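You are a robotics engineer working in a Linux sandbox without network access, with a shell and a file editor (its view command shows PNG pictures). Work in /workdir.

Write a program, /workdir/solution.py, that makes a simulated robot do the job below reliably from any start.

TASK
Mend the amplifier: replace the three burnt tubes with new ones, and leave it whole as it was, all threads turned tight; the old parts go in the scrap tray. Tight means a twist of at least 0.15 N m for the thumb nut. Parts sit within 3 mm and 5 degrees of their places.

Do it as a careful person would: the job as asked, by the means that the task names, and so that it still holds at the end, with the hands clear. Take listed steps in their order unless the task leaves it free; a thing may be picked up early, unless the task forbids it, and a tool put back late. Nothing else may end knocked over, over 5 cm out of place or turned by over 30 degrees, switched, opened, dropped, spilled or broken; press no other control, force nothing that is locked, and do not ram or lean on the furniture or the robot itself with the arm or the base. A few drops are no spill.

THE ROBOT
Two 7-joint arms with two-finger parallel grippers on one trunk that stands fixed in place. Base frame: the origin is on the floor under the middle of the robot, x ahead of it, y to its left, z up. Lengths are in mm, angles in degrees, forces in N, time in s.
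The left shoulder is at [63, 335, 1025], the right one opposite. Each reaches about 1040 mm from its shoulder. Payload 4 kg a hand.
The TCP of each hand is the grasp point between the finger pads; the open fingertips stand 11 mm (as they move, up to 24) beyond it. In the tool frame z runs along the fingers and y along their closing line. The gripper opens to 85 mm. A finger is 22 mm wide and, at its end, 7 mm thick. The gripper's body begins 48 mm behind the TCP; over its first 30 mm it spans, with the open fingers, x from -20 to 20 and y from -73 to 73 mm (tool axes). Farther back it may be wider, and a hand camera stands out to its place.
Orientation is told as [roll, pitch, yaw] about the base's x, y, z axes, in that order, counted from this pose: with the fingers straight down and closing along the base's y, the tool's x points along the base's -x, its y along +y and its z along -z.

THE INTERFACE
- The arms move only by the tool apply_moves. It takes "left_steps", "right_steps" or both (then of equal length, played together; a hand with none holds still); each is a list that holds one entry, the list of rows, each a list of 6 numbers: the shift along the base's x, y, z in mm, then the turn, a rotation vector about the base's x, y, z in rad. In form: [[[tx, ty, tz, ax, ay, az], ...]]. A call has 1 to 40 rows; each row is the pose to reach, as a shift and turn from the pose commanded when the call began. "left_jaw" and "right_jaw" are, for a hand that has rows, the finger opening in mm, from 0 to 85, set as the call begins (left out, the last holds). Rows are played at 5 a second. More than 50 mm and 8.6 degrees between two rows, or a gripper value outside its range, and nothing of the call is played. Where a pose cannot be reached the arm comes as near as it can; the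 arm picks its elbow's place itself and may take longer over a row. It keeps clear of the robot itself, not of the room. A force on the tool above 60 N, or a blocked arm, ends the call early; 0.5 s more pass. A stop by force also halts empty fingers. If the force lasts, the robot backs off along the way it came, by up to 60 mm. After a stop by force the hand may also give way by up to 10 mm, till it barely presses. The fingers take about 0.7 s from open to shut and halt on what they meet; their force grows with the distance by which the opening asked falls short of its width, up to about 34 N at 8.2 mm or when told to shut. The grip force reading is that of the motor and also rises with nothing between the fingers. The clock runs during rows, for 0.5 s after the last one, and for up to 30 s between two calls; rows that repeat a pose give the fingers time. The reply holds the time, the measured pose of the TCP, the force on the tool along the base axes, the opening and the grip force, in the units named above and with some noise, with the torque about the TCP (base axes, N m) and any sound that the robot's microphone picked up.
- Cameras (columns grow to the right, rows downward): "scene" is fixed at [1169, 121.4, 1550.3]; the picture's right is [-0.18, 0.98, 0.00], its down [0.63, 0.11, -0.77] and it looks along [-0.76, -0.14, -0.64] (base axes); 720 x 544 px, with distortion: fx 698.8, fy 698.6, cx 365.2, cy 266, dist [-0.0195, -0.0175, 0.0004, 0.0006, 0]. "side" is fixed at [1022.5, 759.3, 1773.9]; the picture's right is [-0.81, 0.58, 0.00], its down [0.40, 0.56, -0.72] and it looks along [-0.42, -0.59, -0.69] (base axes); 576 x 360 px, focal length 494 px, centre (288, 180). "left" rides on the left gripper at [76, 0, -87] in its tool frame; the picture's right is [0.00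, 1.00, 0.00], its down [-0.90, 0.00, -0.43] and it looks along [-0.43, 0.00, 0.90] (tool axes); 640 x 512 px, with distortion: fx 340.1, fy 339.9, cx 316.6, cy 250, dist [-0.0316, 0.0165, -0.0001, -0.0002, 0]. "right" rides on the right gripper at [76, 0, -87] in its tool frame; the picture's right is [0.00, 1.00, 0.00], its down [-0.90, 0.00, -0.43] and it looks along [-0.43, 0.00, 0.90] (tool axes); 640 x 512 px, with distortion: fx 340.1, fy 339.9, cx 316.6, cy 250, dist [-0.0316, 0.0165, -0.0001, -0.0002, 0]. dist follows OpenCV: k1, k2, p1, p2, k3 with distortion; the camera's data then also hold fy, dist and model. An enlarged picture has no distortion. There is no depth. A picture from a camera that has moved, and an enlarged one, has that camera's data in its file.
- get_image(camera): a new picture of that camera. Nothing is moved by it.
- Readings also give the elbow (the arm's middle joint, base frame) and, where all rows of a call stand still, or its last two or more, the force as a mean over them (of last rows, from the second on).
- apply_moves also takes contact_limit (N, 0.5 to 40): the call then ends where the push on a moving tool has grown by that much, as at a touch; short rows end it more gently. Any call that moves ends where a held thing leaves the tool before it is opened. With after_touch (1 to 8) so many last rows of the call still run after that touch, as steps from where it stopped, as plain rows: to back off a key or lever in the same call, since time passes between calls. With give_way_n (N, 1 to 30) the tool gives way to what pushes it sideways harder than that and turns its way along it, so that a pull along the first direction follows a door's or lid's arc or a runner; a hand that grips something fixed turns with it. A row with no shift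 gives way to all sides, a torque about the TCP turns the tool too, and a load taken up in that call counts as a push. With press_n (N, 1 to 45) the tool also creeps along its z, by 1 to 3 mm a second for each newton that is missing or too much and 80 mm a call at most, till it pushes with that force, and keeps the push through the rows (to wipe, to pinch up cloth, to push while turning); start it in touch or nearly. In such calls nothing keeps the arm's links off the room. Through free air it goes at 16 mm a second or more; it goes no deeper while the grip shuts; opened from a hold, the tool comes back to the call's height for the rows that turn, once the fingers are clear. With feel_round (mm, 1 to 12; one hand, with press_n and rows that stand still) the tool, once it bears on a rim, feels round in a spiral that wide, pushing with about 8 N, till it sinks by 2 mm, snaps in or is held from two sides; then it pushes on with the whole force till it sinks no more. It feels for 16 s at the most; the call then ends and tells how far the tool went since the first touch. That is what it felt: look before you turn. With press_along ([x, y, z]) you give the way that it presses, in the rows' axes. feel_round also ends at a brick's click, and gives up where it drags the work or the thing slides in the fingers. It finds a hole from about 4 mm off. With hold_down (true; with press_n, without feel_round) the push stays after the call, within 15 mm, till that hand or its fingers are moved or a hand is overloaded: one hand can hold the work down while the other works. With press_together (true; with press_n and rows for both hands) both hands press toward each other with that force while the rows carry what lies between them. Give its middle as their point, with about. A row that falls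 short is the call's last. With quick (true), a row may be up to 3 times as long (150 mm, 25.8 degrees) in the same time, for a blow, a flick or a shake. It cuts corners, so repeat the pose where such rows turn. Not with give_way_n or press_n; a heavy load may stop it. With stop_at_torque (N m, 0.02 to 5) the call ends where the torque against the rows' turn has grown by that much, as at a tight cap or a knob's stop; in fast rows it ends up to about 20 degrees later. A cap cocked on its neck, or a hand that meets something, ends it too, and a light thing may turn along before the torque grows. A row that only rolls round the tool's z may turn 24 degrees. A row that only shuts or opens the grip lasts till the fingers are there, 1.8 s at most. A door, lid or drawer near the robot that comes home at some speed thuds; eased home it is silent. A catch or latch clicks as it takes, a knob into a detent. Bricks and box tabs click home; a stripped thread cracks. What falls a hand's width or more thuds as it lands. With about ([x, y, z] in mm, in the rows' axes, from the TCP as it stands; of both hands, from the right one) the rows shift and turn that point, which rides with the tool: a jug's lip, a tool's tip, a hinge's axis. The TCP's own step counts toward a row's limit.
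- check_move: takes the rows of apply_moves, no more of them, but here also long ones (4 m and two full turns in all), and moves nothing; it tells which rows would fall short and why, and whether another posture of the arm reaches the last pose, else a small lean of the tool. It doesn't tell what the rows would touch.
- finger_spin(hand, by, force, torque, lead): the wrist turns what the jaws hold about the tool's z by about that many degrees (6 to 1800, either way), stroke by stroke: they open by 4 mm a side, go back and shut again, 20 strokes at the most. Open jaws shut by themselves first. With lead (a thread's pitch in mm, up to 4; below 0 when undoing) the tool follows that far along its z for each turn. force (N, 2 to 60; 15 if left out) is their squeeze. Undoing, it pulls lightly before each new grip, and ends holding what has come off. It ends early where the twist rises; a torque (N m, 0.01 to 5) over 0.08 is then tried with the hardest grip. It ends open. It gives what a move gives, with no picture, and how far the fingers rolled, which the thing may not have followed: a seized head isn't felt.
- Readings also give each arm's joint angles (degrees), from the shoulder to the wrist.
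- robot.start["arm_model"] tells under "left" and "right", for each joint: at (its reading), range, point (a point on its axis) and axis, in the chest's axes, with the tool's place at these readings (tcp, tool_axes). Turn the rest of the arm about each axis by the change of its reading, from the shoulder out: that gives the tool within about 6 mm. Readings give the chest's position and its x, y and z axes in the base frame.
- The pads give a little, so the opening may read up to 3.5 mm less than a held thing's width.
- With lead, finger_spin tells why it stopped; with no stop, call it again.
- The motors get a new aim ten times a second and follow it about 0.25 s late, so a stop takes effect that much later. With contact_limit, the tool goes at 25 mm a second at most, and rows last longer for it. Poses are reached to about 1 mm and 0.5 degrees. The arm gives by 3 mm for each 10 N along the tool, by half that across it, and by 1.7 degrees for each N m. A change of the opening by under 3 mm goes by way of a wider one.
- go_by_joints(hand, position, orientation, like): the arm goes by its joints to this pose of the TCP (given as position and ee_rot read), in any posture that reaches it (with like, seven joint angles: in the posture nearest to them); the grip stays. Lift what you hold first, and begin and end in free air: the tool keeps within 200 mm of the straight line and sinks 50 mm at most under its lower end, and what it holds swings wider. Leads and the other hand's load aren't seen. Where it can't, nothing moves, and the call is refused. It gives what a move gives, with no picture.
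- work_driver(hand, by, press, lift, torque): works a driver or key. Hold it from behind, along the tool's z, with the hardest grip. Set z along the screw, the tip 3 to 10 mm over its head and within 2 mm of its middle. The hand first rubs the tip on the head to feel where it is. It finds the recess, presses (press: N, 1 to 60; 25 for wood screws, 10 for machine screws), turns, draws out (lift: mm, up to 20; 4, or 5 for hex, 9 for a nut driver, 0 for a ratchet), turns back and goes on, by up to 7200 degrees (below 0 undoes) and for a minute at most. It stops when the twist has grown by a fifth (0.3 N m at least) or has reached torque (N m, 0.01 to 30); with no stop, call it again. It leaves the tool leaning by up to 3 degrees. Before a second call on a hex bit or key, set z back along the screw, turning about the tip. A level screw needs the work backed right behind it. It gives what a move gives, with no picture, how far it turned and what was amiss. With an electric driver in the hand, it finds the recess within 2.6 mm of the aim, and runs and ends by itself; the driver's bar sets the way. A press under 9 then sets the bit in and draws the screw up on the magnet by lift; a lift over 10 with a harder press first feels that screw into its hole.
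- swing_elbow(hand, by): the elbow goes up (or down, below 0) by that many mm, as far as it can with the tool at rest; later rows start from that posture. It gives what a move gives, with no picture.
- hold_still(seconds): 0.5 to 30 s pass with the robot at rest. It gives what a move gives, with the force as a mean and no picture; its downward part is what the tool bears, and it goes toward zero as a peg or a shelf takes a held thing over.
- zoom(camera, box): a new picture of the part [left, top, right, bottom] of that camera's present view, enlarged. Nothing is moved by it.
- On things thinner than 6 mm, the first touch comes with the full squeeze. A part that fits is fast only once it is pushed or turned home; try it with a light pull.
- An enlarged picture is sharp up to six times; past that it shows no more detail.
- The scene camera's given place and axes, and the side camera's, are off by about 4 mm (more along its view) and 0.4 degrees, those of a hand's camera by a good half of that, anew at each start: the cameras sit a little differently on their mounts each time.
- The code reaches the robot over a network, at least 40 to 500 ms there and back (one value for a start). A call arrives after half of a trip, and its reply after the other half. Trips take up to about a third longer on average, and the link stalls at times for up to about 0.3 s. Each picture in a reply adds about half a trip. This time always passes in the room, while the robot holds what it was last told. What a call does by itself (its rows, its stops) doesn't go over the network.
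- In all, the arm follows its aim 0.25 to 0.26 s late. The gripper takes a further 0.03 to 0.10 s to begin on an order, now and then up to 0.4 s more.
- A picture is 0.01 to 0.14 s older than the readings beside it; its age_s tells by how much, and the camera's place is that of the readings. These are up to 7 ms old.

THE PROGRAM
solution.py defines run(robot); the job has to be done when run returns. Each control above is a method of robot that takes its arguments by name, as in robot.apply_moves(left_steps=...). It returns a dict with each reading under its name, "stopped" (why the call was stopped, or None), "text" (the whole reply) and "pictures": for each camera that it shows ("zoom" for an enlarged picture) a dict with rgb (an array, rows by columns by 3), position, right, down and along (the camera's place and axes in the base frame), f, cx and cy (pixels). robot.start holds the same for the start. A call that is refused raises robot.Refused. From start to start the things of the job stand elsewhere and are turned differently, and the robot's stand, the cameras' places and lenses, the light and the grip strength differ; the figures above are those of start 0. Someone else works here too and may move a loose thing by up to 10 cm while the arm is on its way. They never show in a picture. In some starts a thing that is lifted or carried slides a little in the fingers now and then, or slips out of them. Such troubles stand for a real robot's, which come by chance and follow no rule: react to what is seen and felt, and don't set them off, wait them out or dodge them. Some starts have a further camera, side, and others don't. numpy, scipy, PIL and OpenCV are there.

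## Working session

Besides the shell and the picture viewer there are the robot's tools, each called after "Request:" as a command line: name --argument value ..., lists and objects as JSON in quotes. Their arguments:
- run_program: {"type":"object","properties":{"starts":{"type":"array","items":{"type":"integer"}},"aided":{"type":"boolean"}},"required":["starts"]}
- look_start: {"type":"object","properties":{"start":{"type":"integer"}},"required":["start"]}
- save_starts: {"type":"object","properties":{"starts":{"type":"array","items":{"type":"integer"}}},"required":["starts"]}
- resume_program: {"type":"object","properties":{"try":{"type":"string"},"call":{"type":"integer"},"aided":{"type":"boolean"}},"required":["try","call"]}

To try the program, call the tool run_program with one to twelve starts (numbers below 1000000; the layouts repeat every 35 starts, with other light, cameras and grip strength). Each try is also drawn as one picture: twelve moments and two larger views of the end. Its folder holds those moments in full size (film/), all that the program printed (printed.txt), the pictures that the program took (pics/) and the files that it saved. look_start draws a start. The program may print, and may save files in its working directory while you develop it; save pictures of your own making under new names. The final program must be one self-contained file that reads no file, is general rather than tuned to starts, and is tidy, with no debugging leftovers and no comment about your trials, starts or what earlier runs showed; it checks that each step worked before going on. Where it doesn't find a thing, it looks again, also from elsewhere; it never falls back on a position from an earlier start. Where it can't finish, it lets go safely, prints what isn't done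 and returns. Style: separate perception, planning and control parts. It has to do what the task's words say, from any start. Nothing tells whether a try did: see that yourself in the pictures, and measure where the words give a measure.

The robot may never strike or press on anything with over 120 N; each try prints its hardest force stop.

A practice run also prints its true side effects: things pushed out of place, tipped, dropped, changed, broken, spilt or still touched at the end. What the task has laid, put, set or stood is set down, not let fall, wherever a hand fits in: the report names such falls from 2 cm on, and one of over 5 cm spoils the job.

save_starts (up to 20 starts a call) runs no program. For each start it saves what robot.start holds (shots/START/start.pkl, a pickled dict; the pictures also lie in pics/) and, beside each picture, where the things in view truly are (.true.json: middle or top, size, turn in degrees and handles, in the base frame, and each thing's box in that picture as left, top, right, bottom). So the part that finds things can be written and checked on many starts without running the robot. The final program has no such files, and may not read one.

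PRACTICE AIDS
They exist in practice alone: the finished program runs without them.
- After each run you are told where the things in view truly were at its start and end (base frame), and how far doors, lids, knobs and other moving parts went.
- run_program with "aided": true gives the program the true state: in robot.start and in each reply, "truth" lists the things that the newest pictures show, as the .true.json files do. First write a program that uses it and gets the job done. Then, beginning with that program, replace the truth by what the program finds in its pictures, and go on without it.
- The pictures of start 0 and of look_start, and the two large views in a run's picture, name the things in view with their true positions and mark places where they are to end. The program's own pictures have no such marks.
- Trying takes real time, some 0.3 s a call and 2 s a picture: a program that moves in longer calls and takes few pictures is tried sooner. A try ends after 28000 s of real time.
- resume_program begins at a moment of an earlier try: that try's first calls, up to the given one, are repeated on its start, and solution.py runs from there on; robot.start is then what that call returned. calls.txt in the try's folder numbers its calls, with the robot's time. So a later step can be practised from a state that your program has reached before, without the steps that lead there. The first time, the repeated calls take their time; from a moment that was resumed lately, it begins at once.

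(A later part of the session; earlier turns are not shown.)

View /workdir/m.png

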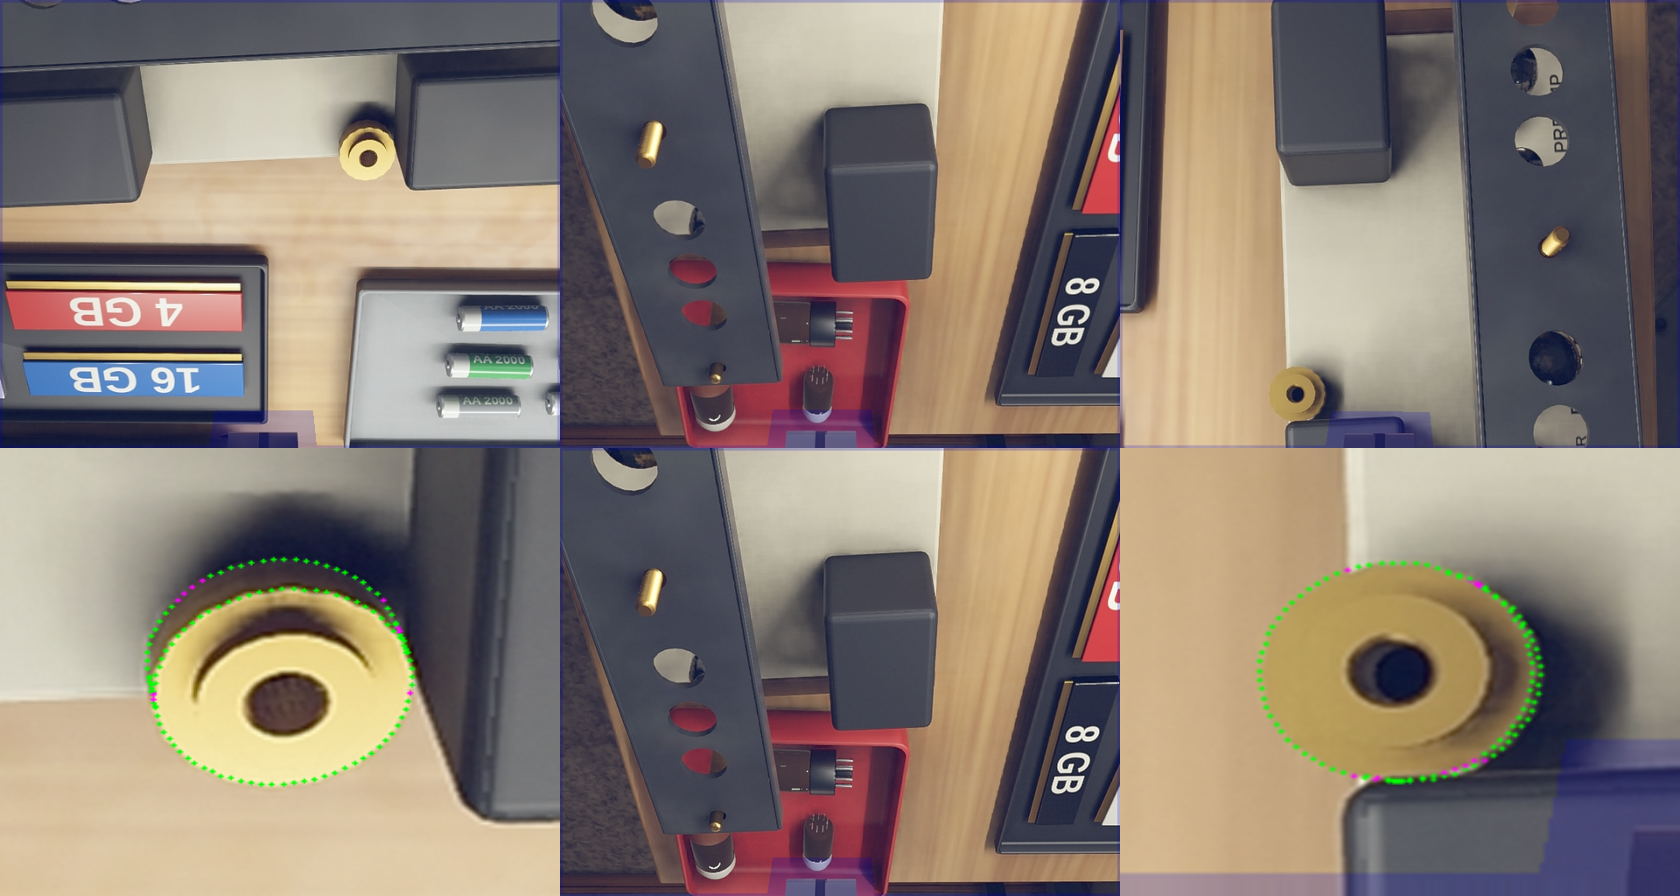

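```bash
cd /workdir; wc -l src/* dev/*.py; cat build.sh; cat src/00_head.py src/10_shapes.py
```

```text
   116 src/00_head.py
   299 src/10_shapes.py
   272 src/20_view.py
   113 src/22_search.py
   215 src/24_find.py
   107 src/40_kin.py
   280 src/42_plan.py
   223 src/50_hand.py
   241 src/52_look.py
   340 src/54_job.py
     5 dev/a1.py
    42 dev/a2.py
    31 dev/a3.py
    24 dev/a4.py
   102 dev/aid.py
    57 dev/base.py
    42 dev/c1.py
    40 dev/c2.py
    34 dev/c3.py
    44 dev/c4.py
    90 dev/c5.py
    37 dev/c6.py
    17 dev/c7.py
    16 dev/cal.py
    23 dev/e1.py
    23 dev/e2.py
    10 dev/e3.py
    37 dev/e4.py
    20 dev/e5.py
     9 dev/ed.py
    19 dev/h1.py
    10 dev/h2.py
    11 dev/k1.py
    89 dev/lab.py
    15 dev/m1.py
    11 dev/m2.py
    14 dev/m3.py
    12 dev/n1.py
    14 dev/n2.py
    52 dev/plantest.py
    14 dev/r1.py
     5 dev/r2.py
    13 dev/r3.py
     5 dev/r4.py
    19 dev/s1.py
    18 dev/s2.py
    20 dev/s3.py
    12 dev/t1.py
     6 dev/t2.py
    77 dev/trace.py
    39 dev/util.py
     8 dev/v1.py
     8 dev/v2.py
     8 dev/v3.py
    13 dev/y1.py
    19 dev/y2.py
    24 dev/y3.py
  3464 total
#!/bin/sh
cd /workdir
if [ "$1" = dev ]; then cat src/*.py dev/trace.py > solution.py; else cat src/*.py > solution.py; fi
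python -c "import solution" && wc -l solution.py
"""Mend a tube amplifier with a two-armed robot.

The thumb nut and the tube guard come off, the three burnt tubes go to the scrap tray, the new
tubes go into their sockets, and guard and nut go back on. Lengths are in mm, angles in degrees.

The file has five parts: geometry, the shapes of the parts, perception, planning and control.
"""
import contextlib
import functools
import itertools

import cv2
import numpy as np
from scipy import ndimage
from scipy.spatial.transform import Rotation

# ======================================================================================
# Geometry
# ======================================================================================

UP = np.array([0.0, 0.0, 1.0])
TOOL_DOWN = np.diag([-1.0, 1.0, -1.0])


def unit(v):
    v = np.asarray(v, float)
    return v / np.maximum(np.linalg.norm(v, axis=-1, keepdims=True), 1e-12)


def spin(axis, degrees):
    return Rotation.from_rotvec(unit(axis) * np.radians(degrees)).as_matrix()


def yawed(degrees):
    return spin(UP, degrees)


def heading(degrees):
    return np.array([np.cos(np.radians(degrees)), np.sin(np.radians(degrees)), 0.0])


def bearing(v):
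    return float(np.degrees(np.arctan2(v[1], v[0])))


def wrapped(degrees):
    return (degrees + 180.0) % 360.0 - 180.0


def angle_between(a, b):
    return float(np.degrees(np.arccos(np.clip(unit(a) @ unit(b), -1.0, 1.0))))


def rotvec(rotation):
    return Rotation.from_matrix(rotation).as_rotvec()


def from_rotvec(v):
    return Rotation.from_rotvec(v).as_matrix()


def turn_onto(a, b):
    """The smallest rotation that takes direction a to direction b."""
    return spin(np.cross(a, b) + 1e-12, angle_between(a, b))


def tool_axes(yaw, lean=0.0):
    """Tool axes at this yaw. A positive lean points the fingers ahead and lowers the camera."""
    return yawed(yaw) @ spin([0, 1, 0], -lean) @ TOOL_DOWN


class Pose:
    """A place and a rotation; a @ b chains two poses."""

    def __init__(self, p, R=None):
        self.p = np.array(p, float)
        self.R = np.eye(3) if R is None else np.array(R, float)

    def __matmul__(self, other):
        return Pose(self.p + self.R @ other.p, self.R @ other.R)

    def inverse(self):
        return Pose(-self.R.T @ self.p, self.R.T)

    def point(self, local):
        return np.asarray(local, float) @ self.R.T + self.p

    def local(self, point):
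        return (np.asarray(point, float) - self.p) @ self.R

    def shifted(self, shift):
        return Pose(self.p + shift, self.R)

    def raised(self, height):
        return self.shifted(UP * height)

    def at_height(self, z):
        return self.raised(z - self.p[2])

    def toward(self, other, share):
        return Pose(self.p + (other.p - self.p) * share,
                    from_rotvec(rotvec(other.R @ self.R.T) * share) @ self.R)

    def gap(self, other):
        """Distance and angle to another pose."""
        return (float(np.linalg.norm(other.p - self.p)),
                float(np.degrees(np.linalg.norm(rotvec(other.R @ self.R.T)))))

    @property
    def axis(self):
        return self.R[:, 2]

    @property
    def yaw(self):
        return bearing(self.R[:, 0])



# ======================================================================================
# Shapes of the parts
# ======================================================================================
# An edge is a row of seven numbers: a point, the edge's direction there, and a weight.

def line(a, b, weight=1.0, spacing=2.0):
    a, b = np.array(a, float), np.array(b, float)
    count = max(2, int(np.linalg.norm(b - a) / spacing))
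    points = a + (b - a) * ((np.arange(count) + 0.5) / count)[:, None]
    return np.column_stack([points, np.tile(np.r_[unit(b - a), weight], (count, 1))])


def ring(radius, z, centre=(0.0, 0.0), weight=1.0, spacing=1.5):
    t = np.linspace(0, 2 * np.pi, max(12, int(2 * np.pi * radius / spacing)), endpoint=False)
    return np.column_stack([centre[0] + radius * np.cos(t), centre[1] + radius * np.sin(t), z + 0 * t,
                            -np.sin(t), np.cos(t), 0 * t, weight + 0 * t])


def frame(x0, x1, y0, y1, z, corner=0.0, weight=1.0, spacing=2.0):
    """The four sides of a level rectangle, without its corners."""
    return np.vstack([line([x, y0 + corner, z], [x, y1 - corner, z], weight, spacing) for x in (x0, x1)]
                     + [line([x0 + corner, y, z], [x1 - corner, y, z], weight, spacing) for y in (y0, y1)])


def rounded_frame(x, y, z, corner, spacing):
    """A level rectangle about the origin, with round corners."""
    arcs = ring(corner, z)
    arcs[:, :2] += np.sign(arcs[:, :2] + 1e-9) * [x - corner, y - corner]
    return np.vstack([frame(-x, x, -y, y, z, corner, spacing=spacing), arcs])


NO_EDGES = np.zeros((0, 7))


def within(points, low, high):
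    x, y, z = points[..., 0], points[..., 1], points[..., 2]
    return (x > low[0]) & (x < high[0]) & (y > low[1]) & (y < high[1]) & (z > low[2]) & (z < high[2])


def crossing(points, rays, low, high):
    """How far along each ray it enters and leaves a box. The first millimetre of a ray does not count."""
    rays = np.where(np.abs(rays) < 1e-9, 1e-9, rays)
    a, b = (low - points) / rays, (high - points) / rays
    return np.maximum(np.minimum(a, b).max(axis=1), 1.0), np.maximum(a, b).min(axis=1)


class Box:
    """A box; one with a weight shows its rounded upper and upright edges against what lies behind it."""

    def __init__(self, x, y, z, weight=0.0, rounding=0.0):
        self.low, self.high = np.sort(np.array([x, y, z], float)).T
        self.weight, self.rounding, self.opaque = weight, rounding, True

    def shifted(self, shift):
        return Box(*zip(self.low + shift, self.high + shift), self.weight, self.rounding)

    def blocks(self, points, rays):
        inset = 0.3 + 0.3 * self.rounding
        enter, leave = crossing(points, rays, self.low + inset, self.high - inset)
        return leave > enter

    def distance(self, points):
        over = np.maximum(self.low - points, points - self.high)
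        return np.linalg.norm(np.maximum(over, 0), axis=-1) + np.minimum(over.max(axis=-1), 0)

    def silhouette(self, eye):
        if not self.weight:
            return NO_EDGES
        middle, half = (self.low + self.high) / 2, (self.high - self.low) / 2 - self.rounding
        found = []
        for way in np.array([way for way in itertools.product((-1, 0, 1), (-1, 0, 1), (0, 1)) if np.abs(way).sum() == 2]):
            edge = line(*(middle + half * np.where(way == 0, end, way) for end in (-1, 1)), self.weight, 3.0)
            normals = unit(np.cross(edge[:, 3:6], eye - edge[:, :3]))
            normals *= np.sign(normals @ way)[:, None]
            edge[:, :3] += self.rounding * normals
            found.append(edge[(normals * way >= 0).all(axis=1)])
        return np.vstack(found)

    def corners(self):
        return np.array(np.meshgrid(*zip(self.low, self.high))).reshape(3, -1).T

    def skin(self, spacing):
        """Points all over the surface."""
        ticks = [np.linspace(a, b, int(np.ceil((b - a) / spacing)) + 1) for a, b in zip(self.low, self.high)]
        points = np.array(np.meshgrid(*ticks)).reshape(3, -1).T
        return points[self.distance(points) > -1e-6]


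class Turned:
    """A convex body of revolution about an upright axis; its profile lists (z, radius) from below."""

    def __init__(self, profile, centre=(0.0, 0.0), weight=0.0, opaque=True):
        self.heights, self.radii = np.array(profile, float).T
        self.centre, self.weight, self.opaque = np.array(centre, float), weight, opaque
        self.low, self.high = (np.r_[self.centre + side * self.radii.max(), self.heights[end]] for side, end in ((-1, 0), (1, -1)))

    def shifted(self, shift):
        return Turned(np.column_stack([self.heights + shift[2], self.radii]), self.centre + shift[:2], self.weight, self.opaque)

    def blocks(self, points, rays):
        enter, leave = crossing(points, rays, self.low + 0.35, self.high - 0.35)
        hit = leave > enter
        if hit.any():
            along = np.linspace(enter[hit], leave[hit], 7)[..., None]
            hit[hit] = (self.distance(points[hit] + along * rays[hit]) < -0.3).any(axis=0)
        return hit

    def distance(self, points):
        z = points[..., 2]
        side = np.hypot(points[..., 0] - self.centre[0], points[..., 1] - self.centre[1])
        side = side - np.interp(z, self.heights, self.radii)
        end = np.maximum(self.heights[0] - z, z - self.heights[-1])
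        return np.hypot(np.maximum(side, 0), np.maximum(end, 0)) + np.minimum(np.maximum(side, end), 0)

    def silhouette(self, eye):
        """Where the sight lines from the eye graze the side."""
        if not self.weight:
            return NO_EDGES
        z = np.arange(self.heights[0] + 0.5, self.heights[-1] - 0.25, 1.0)
        r = np.interp(z, self.heights, self.radii)
        slope = (np.interp(z + 0.25, self.heights, self.radii) - np.interp(z - 0.25, self.heights, self.radii)) / 0.5
        offset = eye[:2] - self.centre
        cosine = (r + slope * (eye[2] - z)) / max(np.hypot(*offset), 1e-6)
        z, r, slope, cosine = (np.tile(v[np.abs(cosine) < 1], 2) for v in (z, r, slope, cosine))
        turn = np.arctan2(offset[1], offset[0]) + np.arccos(cosine) * np.repeat([1, -1], len(z) // 2)
        points = np.column_stack([self.centre[0] + r * np.cos(turn), self.centre[1] + r * np.sin(turn), z])
        normals = np.column_stack([np.cos(turn), np.sin(turn), -slope])
        sight = unit(points - eye)
        weights = self.weight * np.sqrt(1 - sight[:, 2] ** 2) / 1.5
        return np.column_stack([points, unit(np.cross(normals, sight)), weights])

    def skin(self, spacing):
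        levels = np.linspace(self.heights[0], self.heights[-1], int(np.ceil(np.ptp(self.heights) / spacing)) + 1)
        rings = [(np.interp(z, self.heights, self.radii), z) for z in levels]
        rings += [(r, z) for z, full in zip(self.heights[[0, -1]], self.radii[[0, -1]])
                  for r in np.arange(full - spacing, 0, -spacing)]
        return np.vstack([ring(r, z, self.centre, spacing=spacing)[:, :3] for r, z in rings])


class Shape:
    """A thing in its own axes: solids, and the edges that are drawn on it."""

    def __init__(self, name, solids, edges, round_about_z=False):
        self.name, self.solids, self.edges, self.round = name, solids, np.vstack(edges), round_about_z
        self.kind, self.plans, self.skins = None, {}, {}
        self.low, self.high = np.min([s.low for s in solids], axis=0), np.max([s.high for s in solids], axis=0)
        self.middle = (self.low + self.high) / 2
        self.extent = np.linalg.norm(self.skin(12.0) - self.middle, axis=1).max()

    def distance(self, points, limit, opaque_only=False):
        """Distance of points from the surface, as far as the limit."""
        distances = np.full(points.shape[:-1], float(limit))
        near = within(points, self.low - limit, self.high + limit)
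        if near.any():
            points, found = points[near], distances[near]
            low, high = points.min(axis=0) - limit, points.max(axis=0) + limit
            for solid in self.solids:
                if (solid.opaque or not opaque_only) and (solid.low < high).all() and (solid.high > low).all():
                    close = within(points, solid.low - limit, solid.high + limit)
                    if close.any():
                        found[close] = np.minimum(found[close], solid.distance(points[close]))
            distances[near] = found
        return distances

    def skin(self, spacing):
        if spacing not in self.skins:
            self.skins[spacing] = np.vstack([solid.skin(spacing) for solid in self.solids])
        return self.skins[spacing]

    def hides(self, points, eye):
        """Which of the points this shape hides from the eye."""
        rays = unit(eye - points)
        return np.any([solid.blocks(points, rays) for solid in self.solids if solid.opaque], axis=0)

    def outline(self, eye):
        edges = np.vstack([self.edges] + [solid.silhouette(eye) for solid in self.solids])
        return edges[~self.hides(edges[:, :3], eye)]

    def plan(self, rest):
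        """The edges as seen from above, each weighted by the share of slanted views that show it."""
        up = rest.R[2]
        key = tuple(np.round(up, 3))
        if key not in self.plans:
            edges = np.vstack([self.edges] + [solid.silhouette(self.middle + 900 * up) for solid in self.solids])
            eyes = [self.middle + (400 * UP + 180 * heading(yaw)) @ rest.R for yaw in range(0, 360, 60)]
            edges[:, 6] *= np.mean([~self.hides(edges[:, :3], eye) for eye in eyes], axis=0)
            self.plans[key] = edges[edges[:, 6] > 0]
        return self.plans[key]


@functools.lru_cache(maxsize=None)
def assembly(base, parts):
    """One shape made of a base and of parts on it, each given as its shape and its shift."""
    solids = [solid.shifted(np.array(shift)) for shape, shift in parts for solid in shape.solids]
    return Shape(base.name, base.solids + solids, [base.edges] + [shape.edges + np.r_[shift, np.zeros(4)] for shape, shift in parts])


FINGER_TIP, WIDEST = 24.0, 85.0


def finger_tip(opening):
    """How far the fingers stand beyond the TCP."""
    return float(np.interp(opening, [35, 50, WIDEST], [FINGER_TIP, 21, 11]))


def gripper(opening):
    """The hand and wrist in the tool's axes, as boxes."""
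    half, tip = opening / 2, finger_tip(opening)
    link = float(np.interp(opening, [50, WIDEST], [66, 73]))
    boxes = [Box((-38, 38), (-38, 38), (-140, -82)), Box((-20, 20), (-40, 40), (-82, -49)),
             Box((-54, -30), (-19, 19), (-118, -82)), Box((30, 97), (-14, 14), (-116, -81)),
             Box((-50, 82), (-50, 50), (-230, -135))]
    for side in (-1, 1):
        boxes += [Box((-11, 11), (side * half, side * (half + 7)), (tip - 38, tip)),
                  Box((-7.5, 7.5), (side * (half + 7), side * (half + 13)), (tip - 38, tip - 6)),
                  Box((-14, 14), (side * max(half - 4, 0), side * (half + 30)), (tip - 56, tip - 38)),
                  Box((-19.5, 19.5), (side * min(half, 18), side * link), (-82, tip - 56))]
    return boxes


CHASSIS_LEVEL, SEAT_LEVEL, TRANSFORMER_LEVEL, GUARD_LEVEL = 50.0, 52.5, 97.5, 144.0
PREAMP_SOCKETS, POWER_SOCKET, RECTIFIER_SOCKET = (-82.0, -40.0), 36.0, 82.0
POSTS = ((-115, 152), (0, 160), (115, 152))

GUARD = Shape("guard", [Box((-26, 26), (-128, 128), (-3, 0)), Box((-26, -24), (-128, 128), (-11, -3)),
                        Box((24, 26), (-128, 128), (-11, -3))],
              [frame(-26, 26, -128, 128, 0, 2, 0.5, 3.0)]
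              + [ring(8.75, 0, (0, side * u)) for u in (36, 60, 84) for side in (-1, 1)])

NUT = Shape("thumb nut", [Turned([(0, 8.2), (4.3, 8.2)]), Turned([(4.3, 11.85), (13.1, 11.85)], weight=1.0), Turned([(13.1, 11.85), (14, 10.8)])],
            [ring(r, z, weight=w, spacing=1.0) for r, z, w in ((3.3, 14, 1.0), (10.8, 14, 0.8), (11.85, 13.1, 0.8), (11.85, 4.3, 0.6))], True)

TRAY_FLOOR = 4.0
TRAY = Shape("scrap tray", [Box((-75, 75), (-85, 85), (0, TRAY_FLOOR))]
             + [Box((side * 71, side * 75), (-85, 85), (0, 30)) for side in (-1, 1)]
             + [Box((-75, 75), (side * 81, side * 85), (0, 30)) for side in (-1, 1)],
             [rounded_frame(73.5, 83.5, 29.8, 10, 3.0)])


def socket(centre, level, large):
    """The solid and the two rims of a tube socket that stands on this level."""
    top, outer, inner = (level + 12.7, 17.0, 9.75) if large else (level + 8.8, 12.25, 7.0)
    return Turned([(level, outer), (top, outer)], centre), np.vstack([ring(outer, top, centre), ring(inner, top, centre)])


def holder_shape():
    solids, rims = zip(*[socket((10, u), 13.6, u >= 0) for u in (-58, 0, 58)])
    return Shape("tube holder", [Box((-37.5, 37.5), (-85, 85), (0, 14)), *solids],
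                 [*rims, frame(-35, -16.5, -83.5, 83.5, 14.2, spacing=3.0)])


def amplifier_shape():
    """The origin lies on the bench under the stud; x runs to the back and y along the row of tubes."""
    solids, edges = map(list, zip(*[socket((0, u), CHASSIS_LEVEL, u > 0) for u in (*PREAMP_SOCKETS, POWER_SOCKET, RECTIFIER_SOCKET)]))
    solids += [Box((-41, 100.5), (-123, 123), (0, CHASSIS_LEVEL), 0.7, 1.5), Box((-56, -40), (-104, -76), (10, 40))]
    edges += [line([-40.5, -120, CHASSIS_LEVEL + 0.3], [-40.5, 120, CHASSIS_LEVEL + 0.3], 0.7, 3.0)]
    for u, top in POSTS:
        solids += [Turned([(CHASSIS_LEVEL, 5), (140, 5)], (0, u), 0.3), Turned([(140, 3), (top - 1, 3), (top, 2)], (0, u), 1.0)]
    for side in (-1, 1):
        solids += [Box((-43, 102), (side * 123, side * 135), (0, 51.5)),
                   Box((49, 95), (side * 52, side * 118), (CHASSIS_LEVEL, TRANSFORMER_LEVEL), 1.0, 3.5)]
        edges += [line([-38, side * u, 51], [97, side * u, 51], 0.6, 3.0) for u in (123, 134.6)]
        edges += [line([55, side * 52.3, 53], [89, side * 52.3, 53], 0.7, 3.0)]
    return Shape("amplifier", solids, edges)


HOLDER, AMPLIFIER = holder_shape(), amplifier_shape()


class TubeKind:
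    """One type of tube, new and burnt. Heights count from the tips of the pins; pairs are (z, radius)."""

    def __init__(self, name, pins, base, mica, anode, cap):
        self.name, self.length, self.radius = name, cap[-1][0], cap[0][1]
        glass = [(base[-1][0], self.radius), cap[0]] if base else [(pins[0], self.radius - 1.1), (pins[0] + 1.5, self.radius), cap[0]]
        common = [Turned([(0, pins[1]), pins], opaque=False), Turned(cap, weight=1.0)]
        common += [Turned(base, weight=1.0)] if base else []
        rims = [(base[0], 0.3), (base[1], 0.7)] if base else [(glass[0], 0.5)]
        rims += [(cap[0], 0.7)]
        inside = [Turned([(mica[0] - 0.7, mica[1]), mica]), Turned([(mica[0], anode), (cap[0][0], anode)], weight=0.6)]
        self.new = self._shape("new", common + inside + [Turned(glass, weight=0.3, opaque=False)],
                               rims + [(mica, 1.0), ((mica[0] + 0.6, anode), 0.5), (cap[-2], 1.0)])
        self.burnt = self._shape("burnt", common + [Turned(glass, weight=1.0)], rims + [(cap[-2], 0.3)])

    def _shape(self, state, solids, rims):
        shape = Shape(f"{state} {self.name}", solids, [ring(r, z, weight=w, spacing=1.0) for (z, r), w in rims], True)
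        shape.kind = self
        return shape


RECTIFIER = TubeKind("rectifier tube", (9.0, 9.0), [(10.5, 15.9), (26.8, 16.0)], (31.6, 12.25), 8.2,
                     [(62.0, 14.3), (70.0, 14.2), (74.7, 11.5), (78.3, 3.0)])
POWER = TubeKind("power tube", (9.0, 9.0), [(10.5, 14.9), (26.5, 15.0)], (31.5, 11.5), 7.7,
                 [(58.1, 13.5), (66.0, 13.3), (70.8, 10.8), (74.3, 3.0)])
PREAMP, SOUND_PREAMP = (TubeKind(name, (6.6, 6.0), [], (12.0, 8.8), 5.8, [(37.0, 10.4), (45.0, 10.3), (49.5, 8.2), (52.3, 2.0)])
                        for name in ("preamp tube", "second preamp tube"))
KINDS = (RECTIFIER, POWER, PREAMP)
```

```bash
cd /workdir; cat src/20_view.py src/22_search.py
```

```text
# ======================================================================================
# Perception
# ======================================================================================

CAMERA_ON_TOOL = Pose([76.0, 0.0, -87.0], np.array([[0, 1, 0], [-0.9024, 0, -0.431], [-0.431, 0, 0.9024]]).T)
FOCAL_LENGTH, PICTURE_SIZE = 340.0, np.array([640.0, 512.0])
BENCH_LEVEL = 800.0


def sample(image, uv):
    """The image's values at these pixel places; zero outside."""
    flat = np.asarray(uv, np.float32).reshape(-1, 2)
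    rows = max(1, -(-len(flat) // 4096))
    padded = np.zeros((rows * 4096 if rows > 1 else max(len(flat), 1), 2), np.float32)
    padded[:len(flat)] = flat
    values = cv2.remap(image, padded.reshape(rows, -1, 2), None, cv2.INTER_LINEAR, borderMode=cv2.BORDER_CONSTANT)
    return values.reshape(-1, *image.shape[2:])[:len(flat)].reshape(np.shape(uv)[:-1] + image.shape[2:])


def tint(rgb):
    """Brightness, warmth (red over blue) and greenness of colours."""
    red, green, blue = np.moveaxis(np.asarray(rgb, np.float32), -1, 0)
    total = red + blue + 10
    return (red + green + blue) / 3, (red - blue) / total, (green - (red + blue) / 2) / total


class Mount:
    """What is learnt about a hand's camera: how it sits, and how the bench's wood looks to it."""

    def __init__(self):
        self.error, self.bias, self.wood = Pose([0, 0, 0]), np.zeros(3), None

    def learn_wood(self, colours):
        bright, warm, green = tint(colours)
        bands = [(np.abs(bright - level) < 10) & (warm > 0.15) for level in range(30, 250, 15)]
        self.wood = np.array([[np.median(v[band]) for v in (bright, warm, green)] for band in bands if band.sum() > 30]).T

    def against_wood(self, colours):
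        """Warmth as a share of the wood's, and greenness beyond the wood's, at the same brightness."""
        bright, warm, green = tint(colours)
        return warm / np.interp(bright, self.wood[0], self.wood[1]), green - np.interp(bright, self.wood[0], self.wood[2])

    def woodiness(self, colours):
        warm, green = self.against_wood(colours)
        return np.exp(-((warm - 1) / 0.35) ** 4 - (green / 0.035) ** 4).astype(np.float32)


class View:
    """A picture of a hand's camera."""

    def __init__(self, picture, mount, opening):
        self.rgb = np.asarray(picture["rgb"])
        self.given = Pose(picture["position"], np.array([picture[k] for k in ("right", "down", "along")], float).T)
        self.mount, self.opening = mount, opening
        self.f = np.array([picture["f"], picture.get("fy", picture["f"])], float)
        self.centre = np.array([picture["cx"], picture["cy"]], float) - 0.5
        self.bend = np.array(picture.get("dist", np.zeros(5)), float)
        self.cache = {}

    @property
    def camera(self):
        return self.given.shifted(self.mount.bias) @ self.mount.error

    @property
    def tool(self):
        return self.given.shifted(self.mount.bias) @ CAMERA_ON_TOOL.inverse()

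    def project(self, points):
        local = self.camera.local(points)
        depth = np.maximum(local[..., 2], 1e-3)
        xy = np.clip(local[..., :2] / depth[..., None], -3, 3)
        square = np.minimum((xy ** 2).sum(axis=-1, keepdims=True), 2.0)
        return self.centre + self.f * xy * (1 + self.bend[0] * square + self.bend[1] * square ** 2), depth

    def clear(self):
        """One where the picture shows the room, zero on the hand itself and at the picture's edge."""
        if "clear" not in self.cache:
            mask = np.ones(self.rgb.shape[:2], np.float32)
            for box in gripper(self.opening):
                corners = np.maximum(Box(*zip(box.low - 1.0, box.high + 1.0)).corners(), [-99, -99, -80])
                if box.high[2] > -70:
                    uv = self.project(self.tool.point(corners))[0]
                    cv2.fillConvexPoly(mask, cv2.convexHull(np.round(uv).astype(np.int32)), 0.0)
            mask[[0, -1]] = mask[:, [0, -1]] = 0
            self.cache["clear"] = cv2.erode(mask, np.ones((5, 5)))
        return self.cache["clear"]

    def sees(self, points):
        return sample(self.clear(), self.project(points)[0]) > 0.99

    def colours(self, points):
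        return sample(self.rgb, self.project(points)[0]).astype(float)

    def edge_field(self, blur):
        """For each pixel the edge's strength (0 to 1) as a vector at twice the angle of its normal."""
        blur = 2.0 ** (round(2 * np.log2(np.clip(blur, 0.7, 23.0))) / 2)
        if blur not in self.cache:
            image = cv2.GaussianBlur(self.rgb.astype(np.float32), (0, 0), blur)
            contrast = blur / (cv2.GaussianBlur(image.mean(axis=2), (0, 0), blur) + 50.0)
            gx, gy = (cv2.Scharr(image, cv2.CV_32F, *order, scale=1 / 32) for order in ((1, 0), (0, 1)))
            field = np.dstack([(gx * gx - gy * gy).mean(axis=2), (2 * gx * gy).mean(axis=2)])
            field *= contrast[..., None] ** 2 * self.clear()[..., None]
            self.cache[blur] = field / np.sqrt(np.linalg.norm(field, axis=2, keepdims=True) + 1e-12)
        return self.cache[blur]

    def release(self):
        self.cache.clear()

    def meets(self, points, tangents, blur):
        """For each point, how clearly the picture has an edge of that direction within blur mm."""
        uv, depth = self.project(points)
        along = unit(self.project(points + 0.1 * tangents)[0] - uv)
        field = sample(self.edge_field(blur * self.f[0] / np.median(depth)), uv)
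        size = np.linalg.norm(field, axis=-1) + 1e-9
        agree = (field[..., 0] * (along[..., 1] ** 2 - along[..., 0] ** 2) - 2 * field[..., 1] * along[..., 0] * along[..., 1]) / size
        return np.clip(agree, 0, 1) ** 3 * size / (size + 3 * FAINT_EDGE)

    def trace(self, edges, reach):
        """Look across each edge for the picture's edge. Gives the way looked, the distance and the trust."""
        points, tangents = edges[:, :3], edges[:, 3:6]
        uv, depth = self.project(points)
        across = unit(np.cross(tangents, points - self.camera.p))
        normal = unit(self.project(points + 0.1 * tangents)[0] - uv)[:, ::-1] * [-1, 1]
        scale = ((self.project(points + 0.1 * across)[0] - uv) * normal).sum(axis=1) / 0.1
        pixel = float(np.median(1 / np.abs(scale)))
        width = max(reach / pixel, 1.5)
        step = width / 4
        offsets = np.arange(-8, 9) * step
        field = sample(self.edge_field(max(0.6 * step, 0.12 / pixel)), uv[:, None] + normal[:, None] * offsets[:, None])
        doubled = np.column_stack([normal[:, 0] ** 2 - normal[:, 1] ** 2, 2 * normal[:, 0] * normal[:, 1]])
        size = np.linalg.norm(field, axis=2) + 1e-9
        agree = np.clip((field * doubled[:, None]).sum(axis=2) / size, 0, 1)
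        before, here, after = size[:, :-2], size[:, 1:-1], size[:, 2:]
        place = offsets[1:-1] + step * np.clip((after - before) / (2 * np.maximum(2 * here - before - after, 1e-9)), -1, 1)
        odds = ((here >= before) & (here > after)) * here ** 2 / (here ** 2 + FAINT_EDGE ** 2) * agree[:, 1:-1] ** 3
        odds = odds * np.exp(-2 * (place / width) ** 2)
        best = np.argmax(odds * np.sqrt(here), axis=1)[:, None]
        trust, distance = (np.take_along_axis(v, best, axis=1)[:, 0] for v in (odds, place / scale[:, None]))
        return across, distance, trust, 0.25 + 0.6 * pixel


FAINT_EDGE = 0.015


class Thing:
    """A shape at a pose; support is the share of its outline that the pictures showed."""

    def __init__(self, shape, pose, support=0.0):
        self.shape, self.pose, self.support = shape, pose, support

    @property
    def middle(self):
        return self.pose.point(self.shape.middle)

    @property
    def tilt(self):
        return angle_between(self.pose.axis, UP)

    def skin(self, spacing=8.0):
        return self.pose.point(self.shape.skin(spacing))

    def distance(self, points, limit=15.0):
        return self.shape.distance(self.pose.local(points), limit)

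    def overlaps(self, other):
        """Whether the two cannot both be where they are believed to be."""
        core = self.pose.point(self.shape.middle + 0.6 * (self.shape.skin(8.0) - self.shape.middle))
        return np.mean(other.distance(core) < 0) > 0.12

    def outline(self, view, others=()):
        """The edges that this view can see, in the thing's own axes."""
        edges = self.shape.outline(self.pose.local(view.camera.p))
        edges = edges[view.sees(self.pose.point(edges[:, :3]))]
        return edges[~hidden(self.pose.point(edges[:, :3]), view.camera.p, others)]


def hidden(points, eye, things):
    """Which of the points lie behind one of the things, seen from the eye."""
    behind = np.zeros(len(points), bool)
    rays = unit(eye - points)
    for thing in things:
        offset = thing.middle - points
        nearest = np.maximum((offset * rays).sum(axis=1), 0)
        near = ~behind & (np.linalg.norm(offset - rays * nearest[:, None], axis=1) < thing.shape.extent)
        if near.any():
            behind[near] = thing.shape.hides(thing.pose.local(points[near]), thing.pose.local(eye))
    return behind


def placed(edges, pose):
    return np.column_stack([pose.point(edges[:, :3]), edges[:, 3:6] @ pose.R.T, edges[:, 6]])


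def nudged(pose, twist, hinge):
    """The pose shifted and turned by a twist that is told in the hinge's axes."""
    return hinge @ Pose(twist[:3], from_rotvec(twist[3:])) @ hinge.inverse() @ pose


def lever(points, across, hinge):
    """How far each point moves along its direction for each part of a twist about the hinge."""
    return np.column_stack([across @ hinge.R, np.cross(points - hinge.p, across) @ hinge.R])


ON_LEVEL = (30, 30, 0, 0, 0, 30)
MOUNT_SPREAD = np.array([1.5, 1.5, 5.0, *np.radians([0.2, 0.2, 0.2])])


def fit(thing, views, spread=ON_LEVEL, reaches=(6, 4, 2.5, 1.5, 1, 1), hinge=None, others=(), mount=None):
    """Move a thing till its outline lies on the pictures' edges.

    spread tells how far it may shift and turn along the hinge's axes. With a mount, the place of
    that camera is solved for too.
    """
    hinge = hinge or Pose(thing.middle)
    spread = np.r_[spread[:3], np.radians(spread[3:]), MOUNT_SPREAD * (mount is not None)]
    state = np.zeros(12)
    if mount:
        state[6:] = np.r_[mount.error.p, rotvec(mount.error.R)] / MOUNT_SPREAD
    found = Thing(thing.shape, thing.pose)
    for count, reach in enumerate(reaches):
        if count % 3 == 0:
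            outlines = [(view, found.outline(view, others)) for view in views]
            outlines = [(view, edges) for view, edges in outlines if len(edges) >= 8]
        if not outlines:
            return found
        rows = []
        for view, edges in outlines:
            edges = placed(edges, found.pose)
            across, distance, trust, noise = view.trace(edges, reach)
            moved = Pose(hinge.point(state[:3] * spread[:3]), hinge.R)
            slopes = np.column_stack([lever(edges[:, :3], across, moved), -lever(edges[:, :3], across, view.camera)])
            rows.append(np.column_stack([slopes * spread, distance, trust, edges[:, 6], noise + 0 * trust]))
        rows = np.vstack(rows)
        slopes, (distance, trust, weight, noise) = rows[:, :12], rows[:, 12:].T
        step, width = np.zeros(12), np.hypot(noise, reach / 2)
        for _ in range(4):
            firm = 0.1 * trust * weight / noise ** 2 / (1 + ((distance - slopes @ step) / width) ** 2)
            step = np.linalg.solve((slopes.T * firm) @ slopes + np.eye(12), slopes.T @ (firm * distance) - state)
            width = np.maximum(0.6 * width, noise)
        state += step
        found = Thing(thing.shape, nudged(thing.pose, (state * spread)[:6], hinge), trust @ weight / (weight.sum() + 30))
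        if mount:
            mount.error = Pose((state * spread)[6:9], from_rotvec((state * spread)[9:]))
    return found


def sweep(thing, views, hinge, ticks, others=(), count=4, blur=0.7):
    """Try a lattice of shifts and turns about the hinge; gives the few that suit the pictures best."""
    twists = np.stack(np.meshgrid(*[np.atleast_1d(t) for t in ticks], indexing="ij"), axis=-1).astype(float)
    flat = twists.reshape(-1, 6)
    flat[:, 3:] = np.radians(flat[:, 3:])
    turns, scores = hinge.R @ from_rotvec(flat[:, 3:]), np.zeros(len(flat))
    for view in views:
        edges = placed(thing.outline(view, others), hinge.inverse() @ thing.pose)
        edges = edges[::1 + len(edges) // 160]
        if len(edges):
            points = np.einsum("kij,nj->kni", turns, edges[:, :3]) + hinge.point(flat[:, None, :3])
            scores += view.meets(points, np.einsum("kij,nj->kni", turns, edges[:, 3:6]), blur) @ edges[:, 6]
    peaks = np.flatnonzero(ndimage.maximum_filter(scores.reshape(twists.shape[:-1]), 3).ravel() == scores)
    return [Thing(thing.shape, nudged(thing.pose, flat[k], hinge)) for k in peaks[np.argsort(-scores[peaks])[:count]]]


def best_of(things):
    return max(things, key=lambda thing: thing.support, default=None)


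def unless_beaten(first, rivals, share=0.88):
    """The first fit stands unless another one is clearly better."""
    best = best_of([first, *rivals])
    return first if first.support > share * best.support else best


class Floorplan:
    """The pictures laid onto level planes. An edge adds up over the views at its true height alone."""

    CELL, LEVEL_STEP, COARSE = 2.0, 4.0, 4

    def __init__(self, views, low, high, others=()):
        self.views, self.others, self.low = views, others, np.array(low[:2], float)
        self.size = (np.ceil((np.array(high[:2]) - self.low) / self.CELL / self.COARSE) * self.COARSE).astype(int)
        self.fields, self.shown, self.soft = {}, {}, {}

    def lattice(self, z, every):
        ticks = [self.low[i] + self.CELL * (np.arange(0, self.size[i], every) + (every - 1) / 2) for i in (0, 1)]
        x, y = np.meshgrid(*ticks, indexing="ij")
        return np.stack([x, y, z + 0 * x], axis=-1)

    def warp(self, view, z):
        """One view's picture on the plane at height z, and where it is valid."""
        uv = view.project(self.lattice(z, self.COARSE))[0]
        uv = cv2.resize(uv.astype(np.float32), tuple(self.size[::-1]))
        if view not in self.soft:
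            blur = max(0.5, 0.45 * self.CELL * view.f[0] / max(view.camera.p[2] - z, 100.0))
            self.soft[view] = cv2.GaussianBlur(view.rgb, (0, 0), blur)
        valid = cv2.remap(view.clear(), uv, None, cv2.INTER_LINEAR) > 0.99
        key = (view, round(z / 30))
        if key not in self.shown:
            points = self.lattice(z, self.COARSE)
            shown = (unit(view.camera.p - points)[..., 2] > 0.6) & view.sees(points)
            shown[shown] = ~hidden(points[shown], view.camera.p, self.others)
            self.shown[key] = np.kron(shown, np.ones((self.COARSE, self.COARSE), bool))
        return cv2.remap(self.soft[view], uv, None, cv2.INTER_LINEAR).astype(np.float32), valid & self.shown[key]

    def field(self, level):
        if level not in self.fields:
            total, count = np.zeros((*self.size, 2), np.float32), np.zeros(self.size, np.float32)
            for view in self.views:
                image, valid = self.warp(view, level * self.LEVEL_STEP)
                valid = cv2.erode(valid.astype(np.float32), np.ones((3, 3)))
                gy, gx = (cv2.Scharr(image, cv2.CV_32F, *order, scale=1 / 32) for order in ((1, 0), (0, 1)))
                mean = np.full((1, 3), 1 / 3, np.float32)
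                a, b = cv2.transform(gx * gx - gy * gy, mean), cv2.transform(2 * gx * gy, mean)
                gain = valid / (cv2.magnitude(a, b) + (0.04 * (cv2.transform(image, mean) + 50.0)) ** 2)
                total += np.dstack([a * gain, b * gain])
                count += valid
            self.fields[level] = total / (count[..., None] + 0.7)
        return self.fields[level]

    def wood(self, level):
        """For each cell of a level, how many views show bare wood there, and what share of them."""
        if ("wood", level) not in self.fields:
            total, count = np.zeros(self.size, np.float32), np.zeros(self.size, np.float32)
            for view in self.views:
                image, valid = self.warp(view, level * self.LEVEL_STEP)
                total += view.mount.woodiness(image) * valid
                count += valid
            self.fields["wood", level] = total, (total + 0.15) / (count + 0.3)
        return self.fields["wood", level]

    def standing_out(self, shape, rest):
        """How much more wood there is round the shape than inside it, over each cell."""
        ticks = np.arange(-(shape.extent + 12) // self.CELL, 1) * self.CELL
        x, y = np.meshgrid(*[np.r_[ticks, -ticks[-2::-1]]] * 2, indexing="ij")
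        z = rest.point(shape.middle)[2]
        points = rest.local(np.stack([x, y, z + 0 * x], axis=-1))
        core = shape.distance(points, 0.0, opaque_only=True) < -2.5
        halo = np.abs(shape.distance(points, 10.0) - 6) < 3
        return cv2.filter2D(self.wood(round(z / self.LEVEL_STEP))[1], -1, halo / halo.sum() - core / core.sum())

    def score(self, shape, rest):
        """How well the shape's edges are met when it rests like this over each cell."""
        edges = placed(shape.plan(rest), rest)
        edges = edges[np.abs(edges[:, 5]) < 0.7]
        along = unit(edges[:, 3:5])
        doubled = np.column_stack([along[:, 1] ** 2 - along[:, 0] ** 2, -2 * along[:, 0] * along[:, 1]]) * edges[:, 6:]
        levels = np.round(edges[:, 2] / self.LEVEL_STEP).astype(int)
        cells = np.round(edges[:, :2] / self.CELL).astype(int)
        total = np.zeros(self.size, np.float32)
        for level in np.unique(levels):
            here = levels == level
            radius = np.abs(cells[here]).max()
            kernel = np.zeros((2 * radius + 1, 2 * radius + 1, 2), np.float32)
            np.add.at(kernel, tuple((cells[here] + radius).T), doubled[here])
            for k in (0, 1):
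                total += cv2.filter2D(self.field(level)[..., k], -1, kernel[..., k], borderType=cv2.BORDER_CONSTANT)
        return total / edges[:, 6].sum()

    def search(self, shape, rests, count, apart=12.0, on_wood=0.0):
        """The best places for a shape, over all these ways to rest."""
        best, which = np.full(self.size, -1.0), np.zeros(self.size, int)
        for i, rest in enumerate(rests):
            score = self.score(shape, rest) + (on_wood and on_wood * self.standing_out(shape, rest))
            which[score > best] = i
            best = np.maximum(best, score)
        cells = np.argwhere(best == ndimage.maximum_filter(best, int(2 * apart / self.CELL) + 1))
        cells = cells[np.argsort(-best[tuple(cells.T)])[:count]]
        return [Thing(shape, rests[which[i, j]].shifted([*(self.low + self.CELL * np.array([i, j])), 0]), best[i, j])
                for i, j in cells]


def resting(shape, R, z):
    """The shape turned by R, with its middle over the origin and its lowest point at height z."""
    middle = R @ shape.middle
    return Pose([-middle[0], -middle[1], z - (shape.skin(4.0) @ R.T)[:, 2].min()], R)


def upright(shape, z, yaws=(0.0,)):
    return [resting(shape, yawed(yaw), z) for yaw in yaws]


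def lying(shape, z, tilt=90.0, step=15.0):
    first = resting(shape, spin([0, 1, 0], tilt), z)
    return [Pose([0, 0, 0], yawed(yaw)) @ first for yaw in np.arange(0, 360, step)]
```

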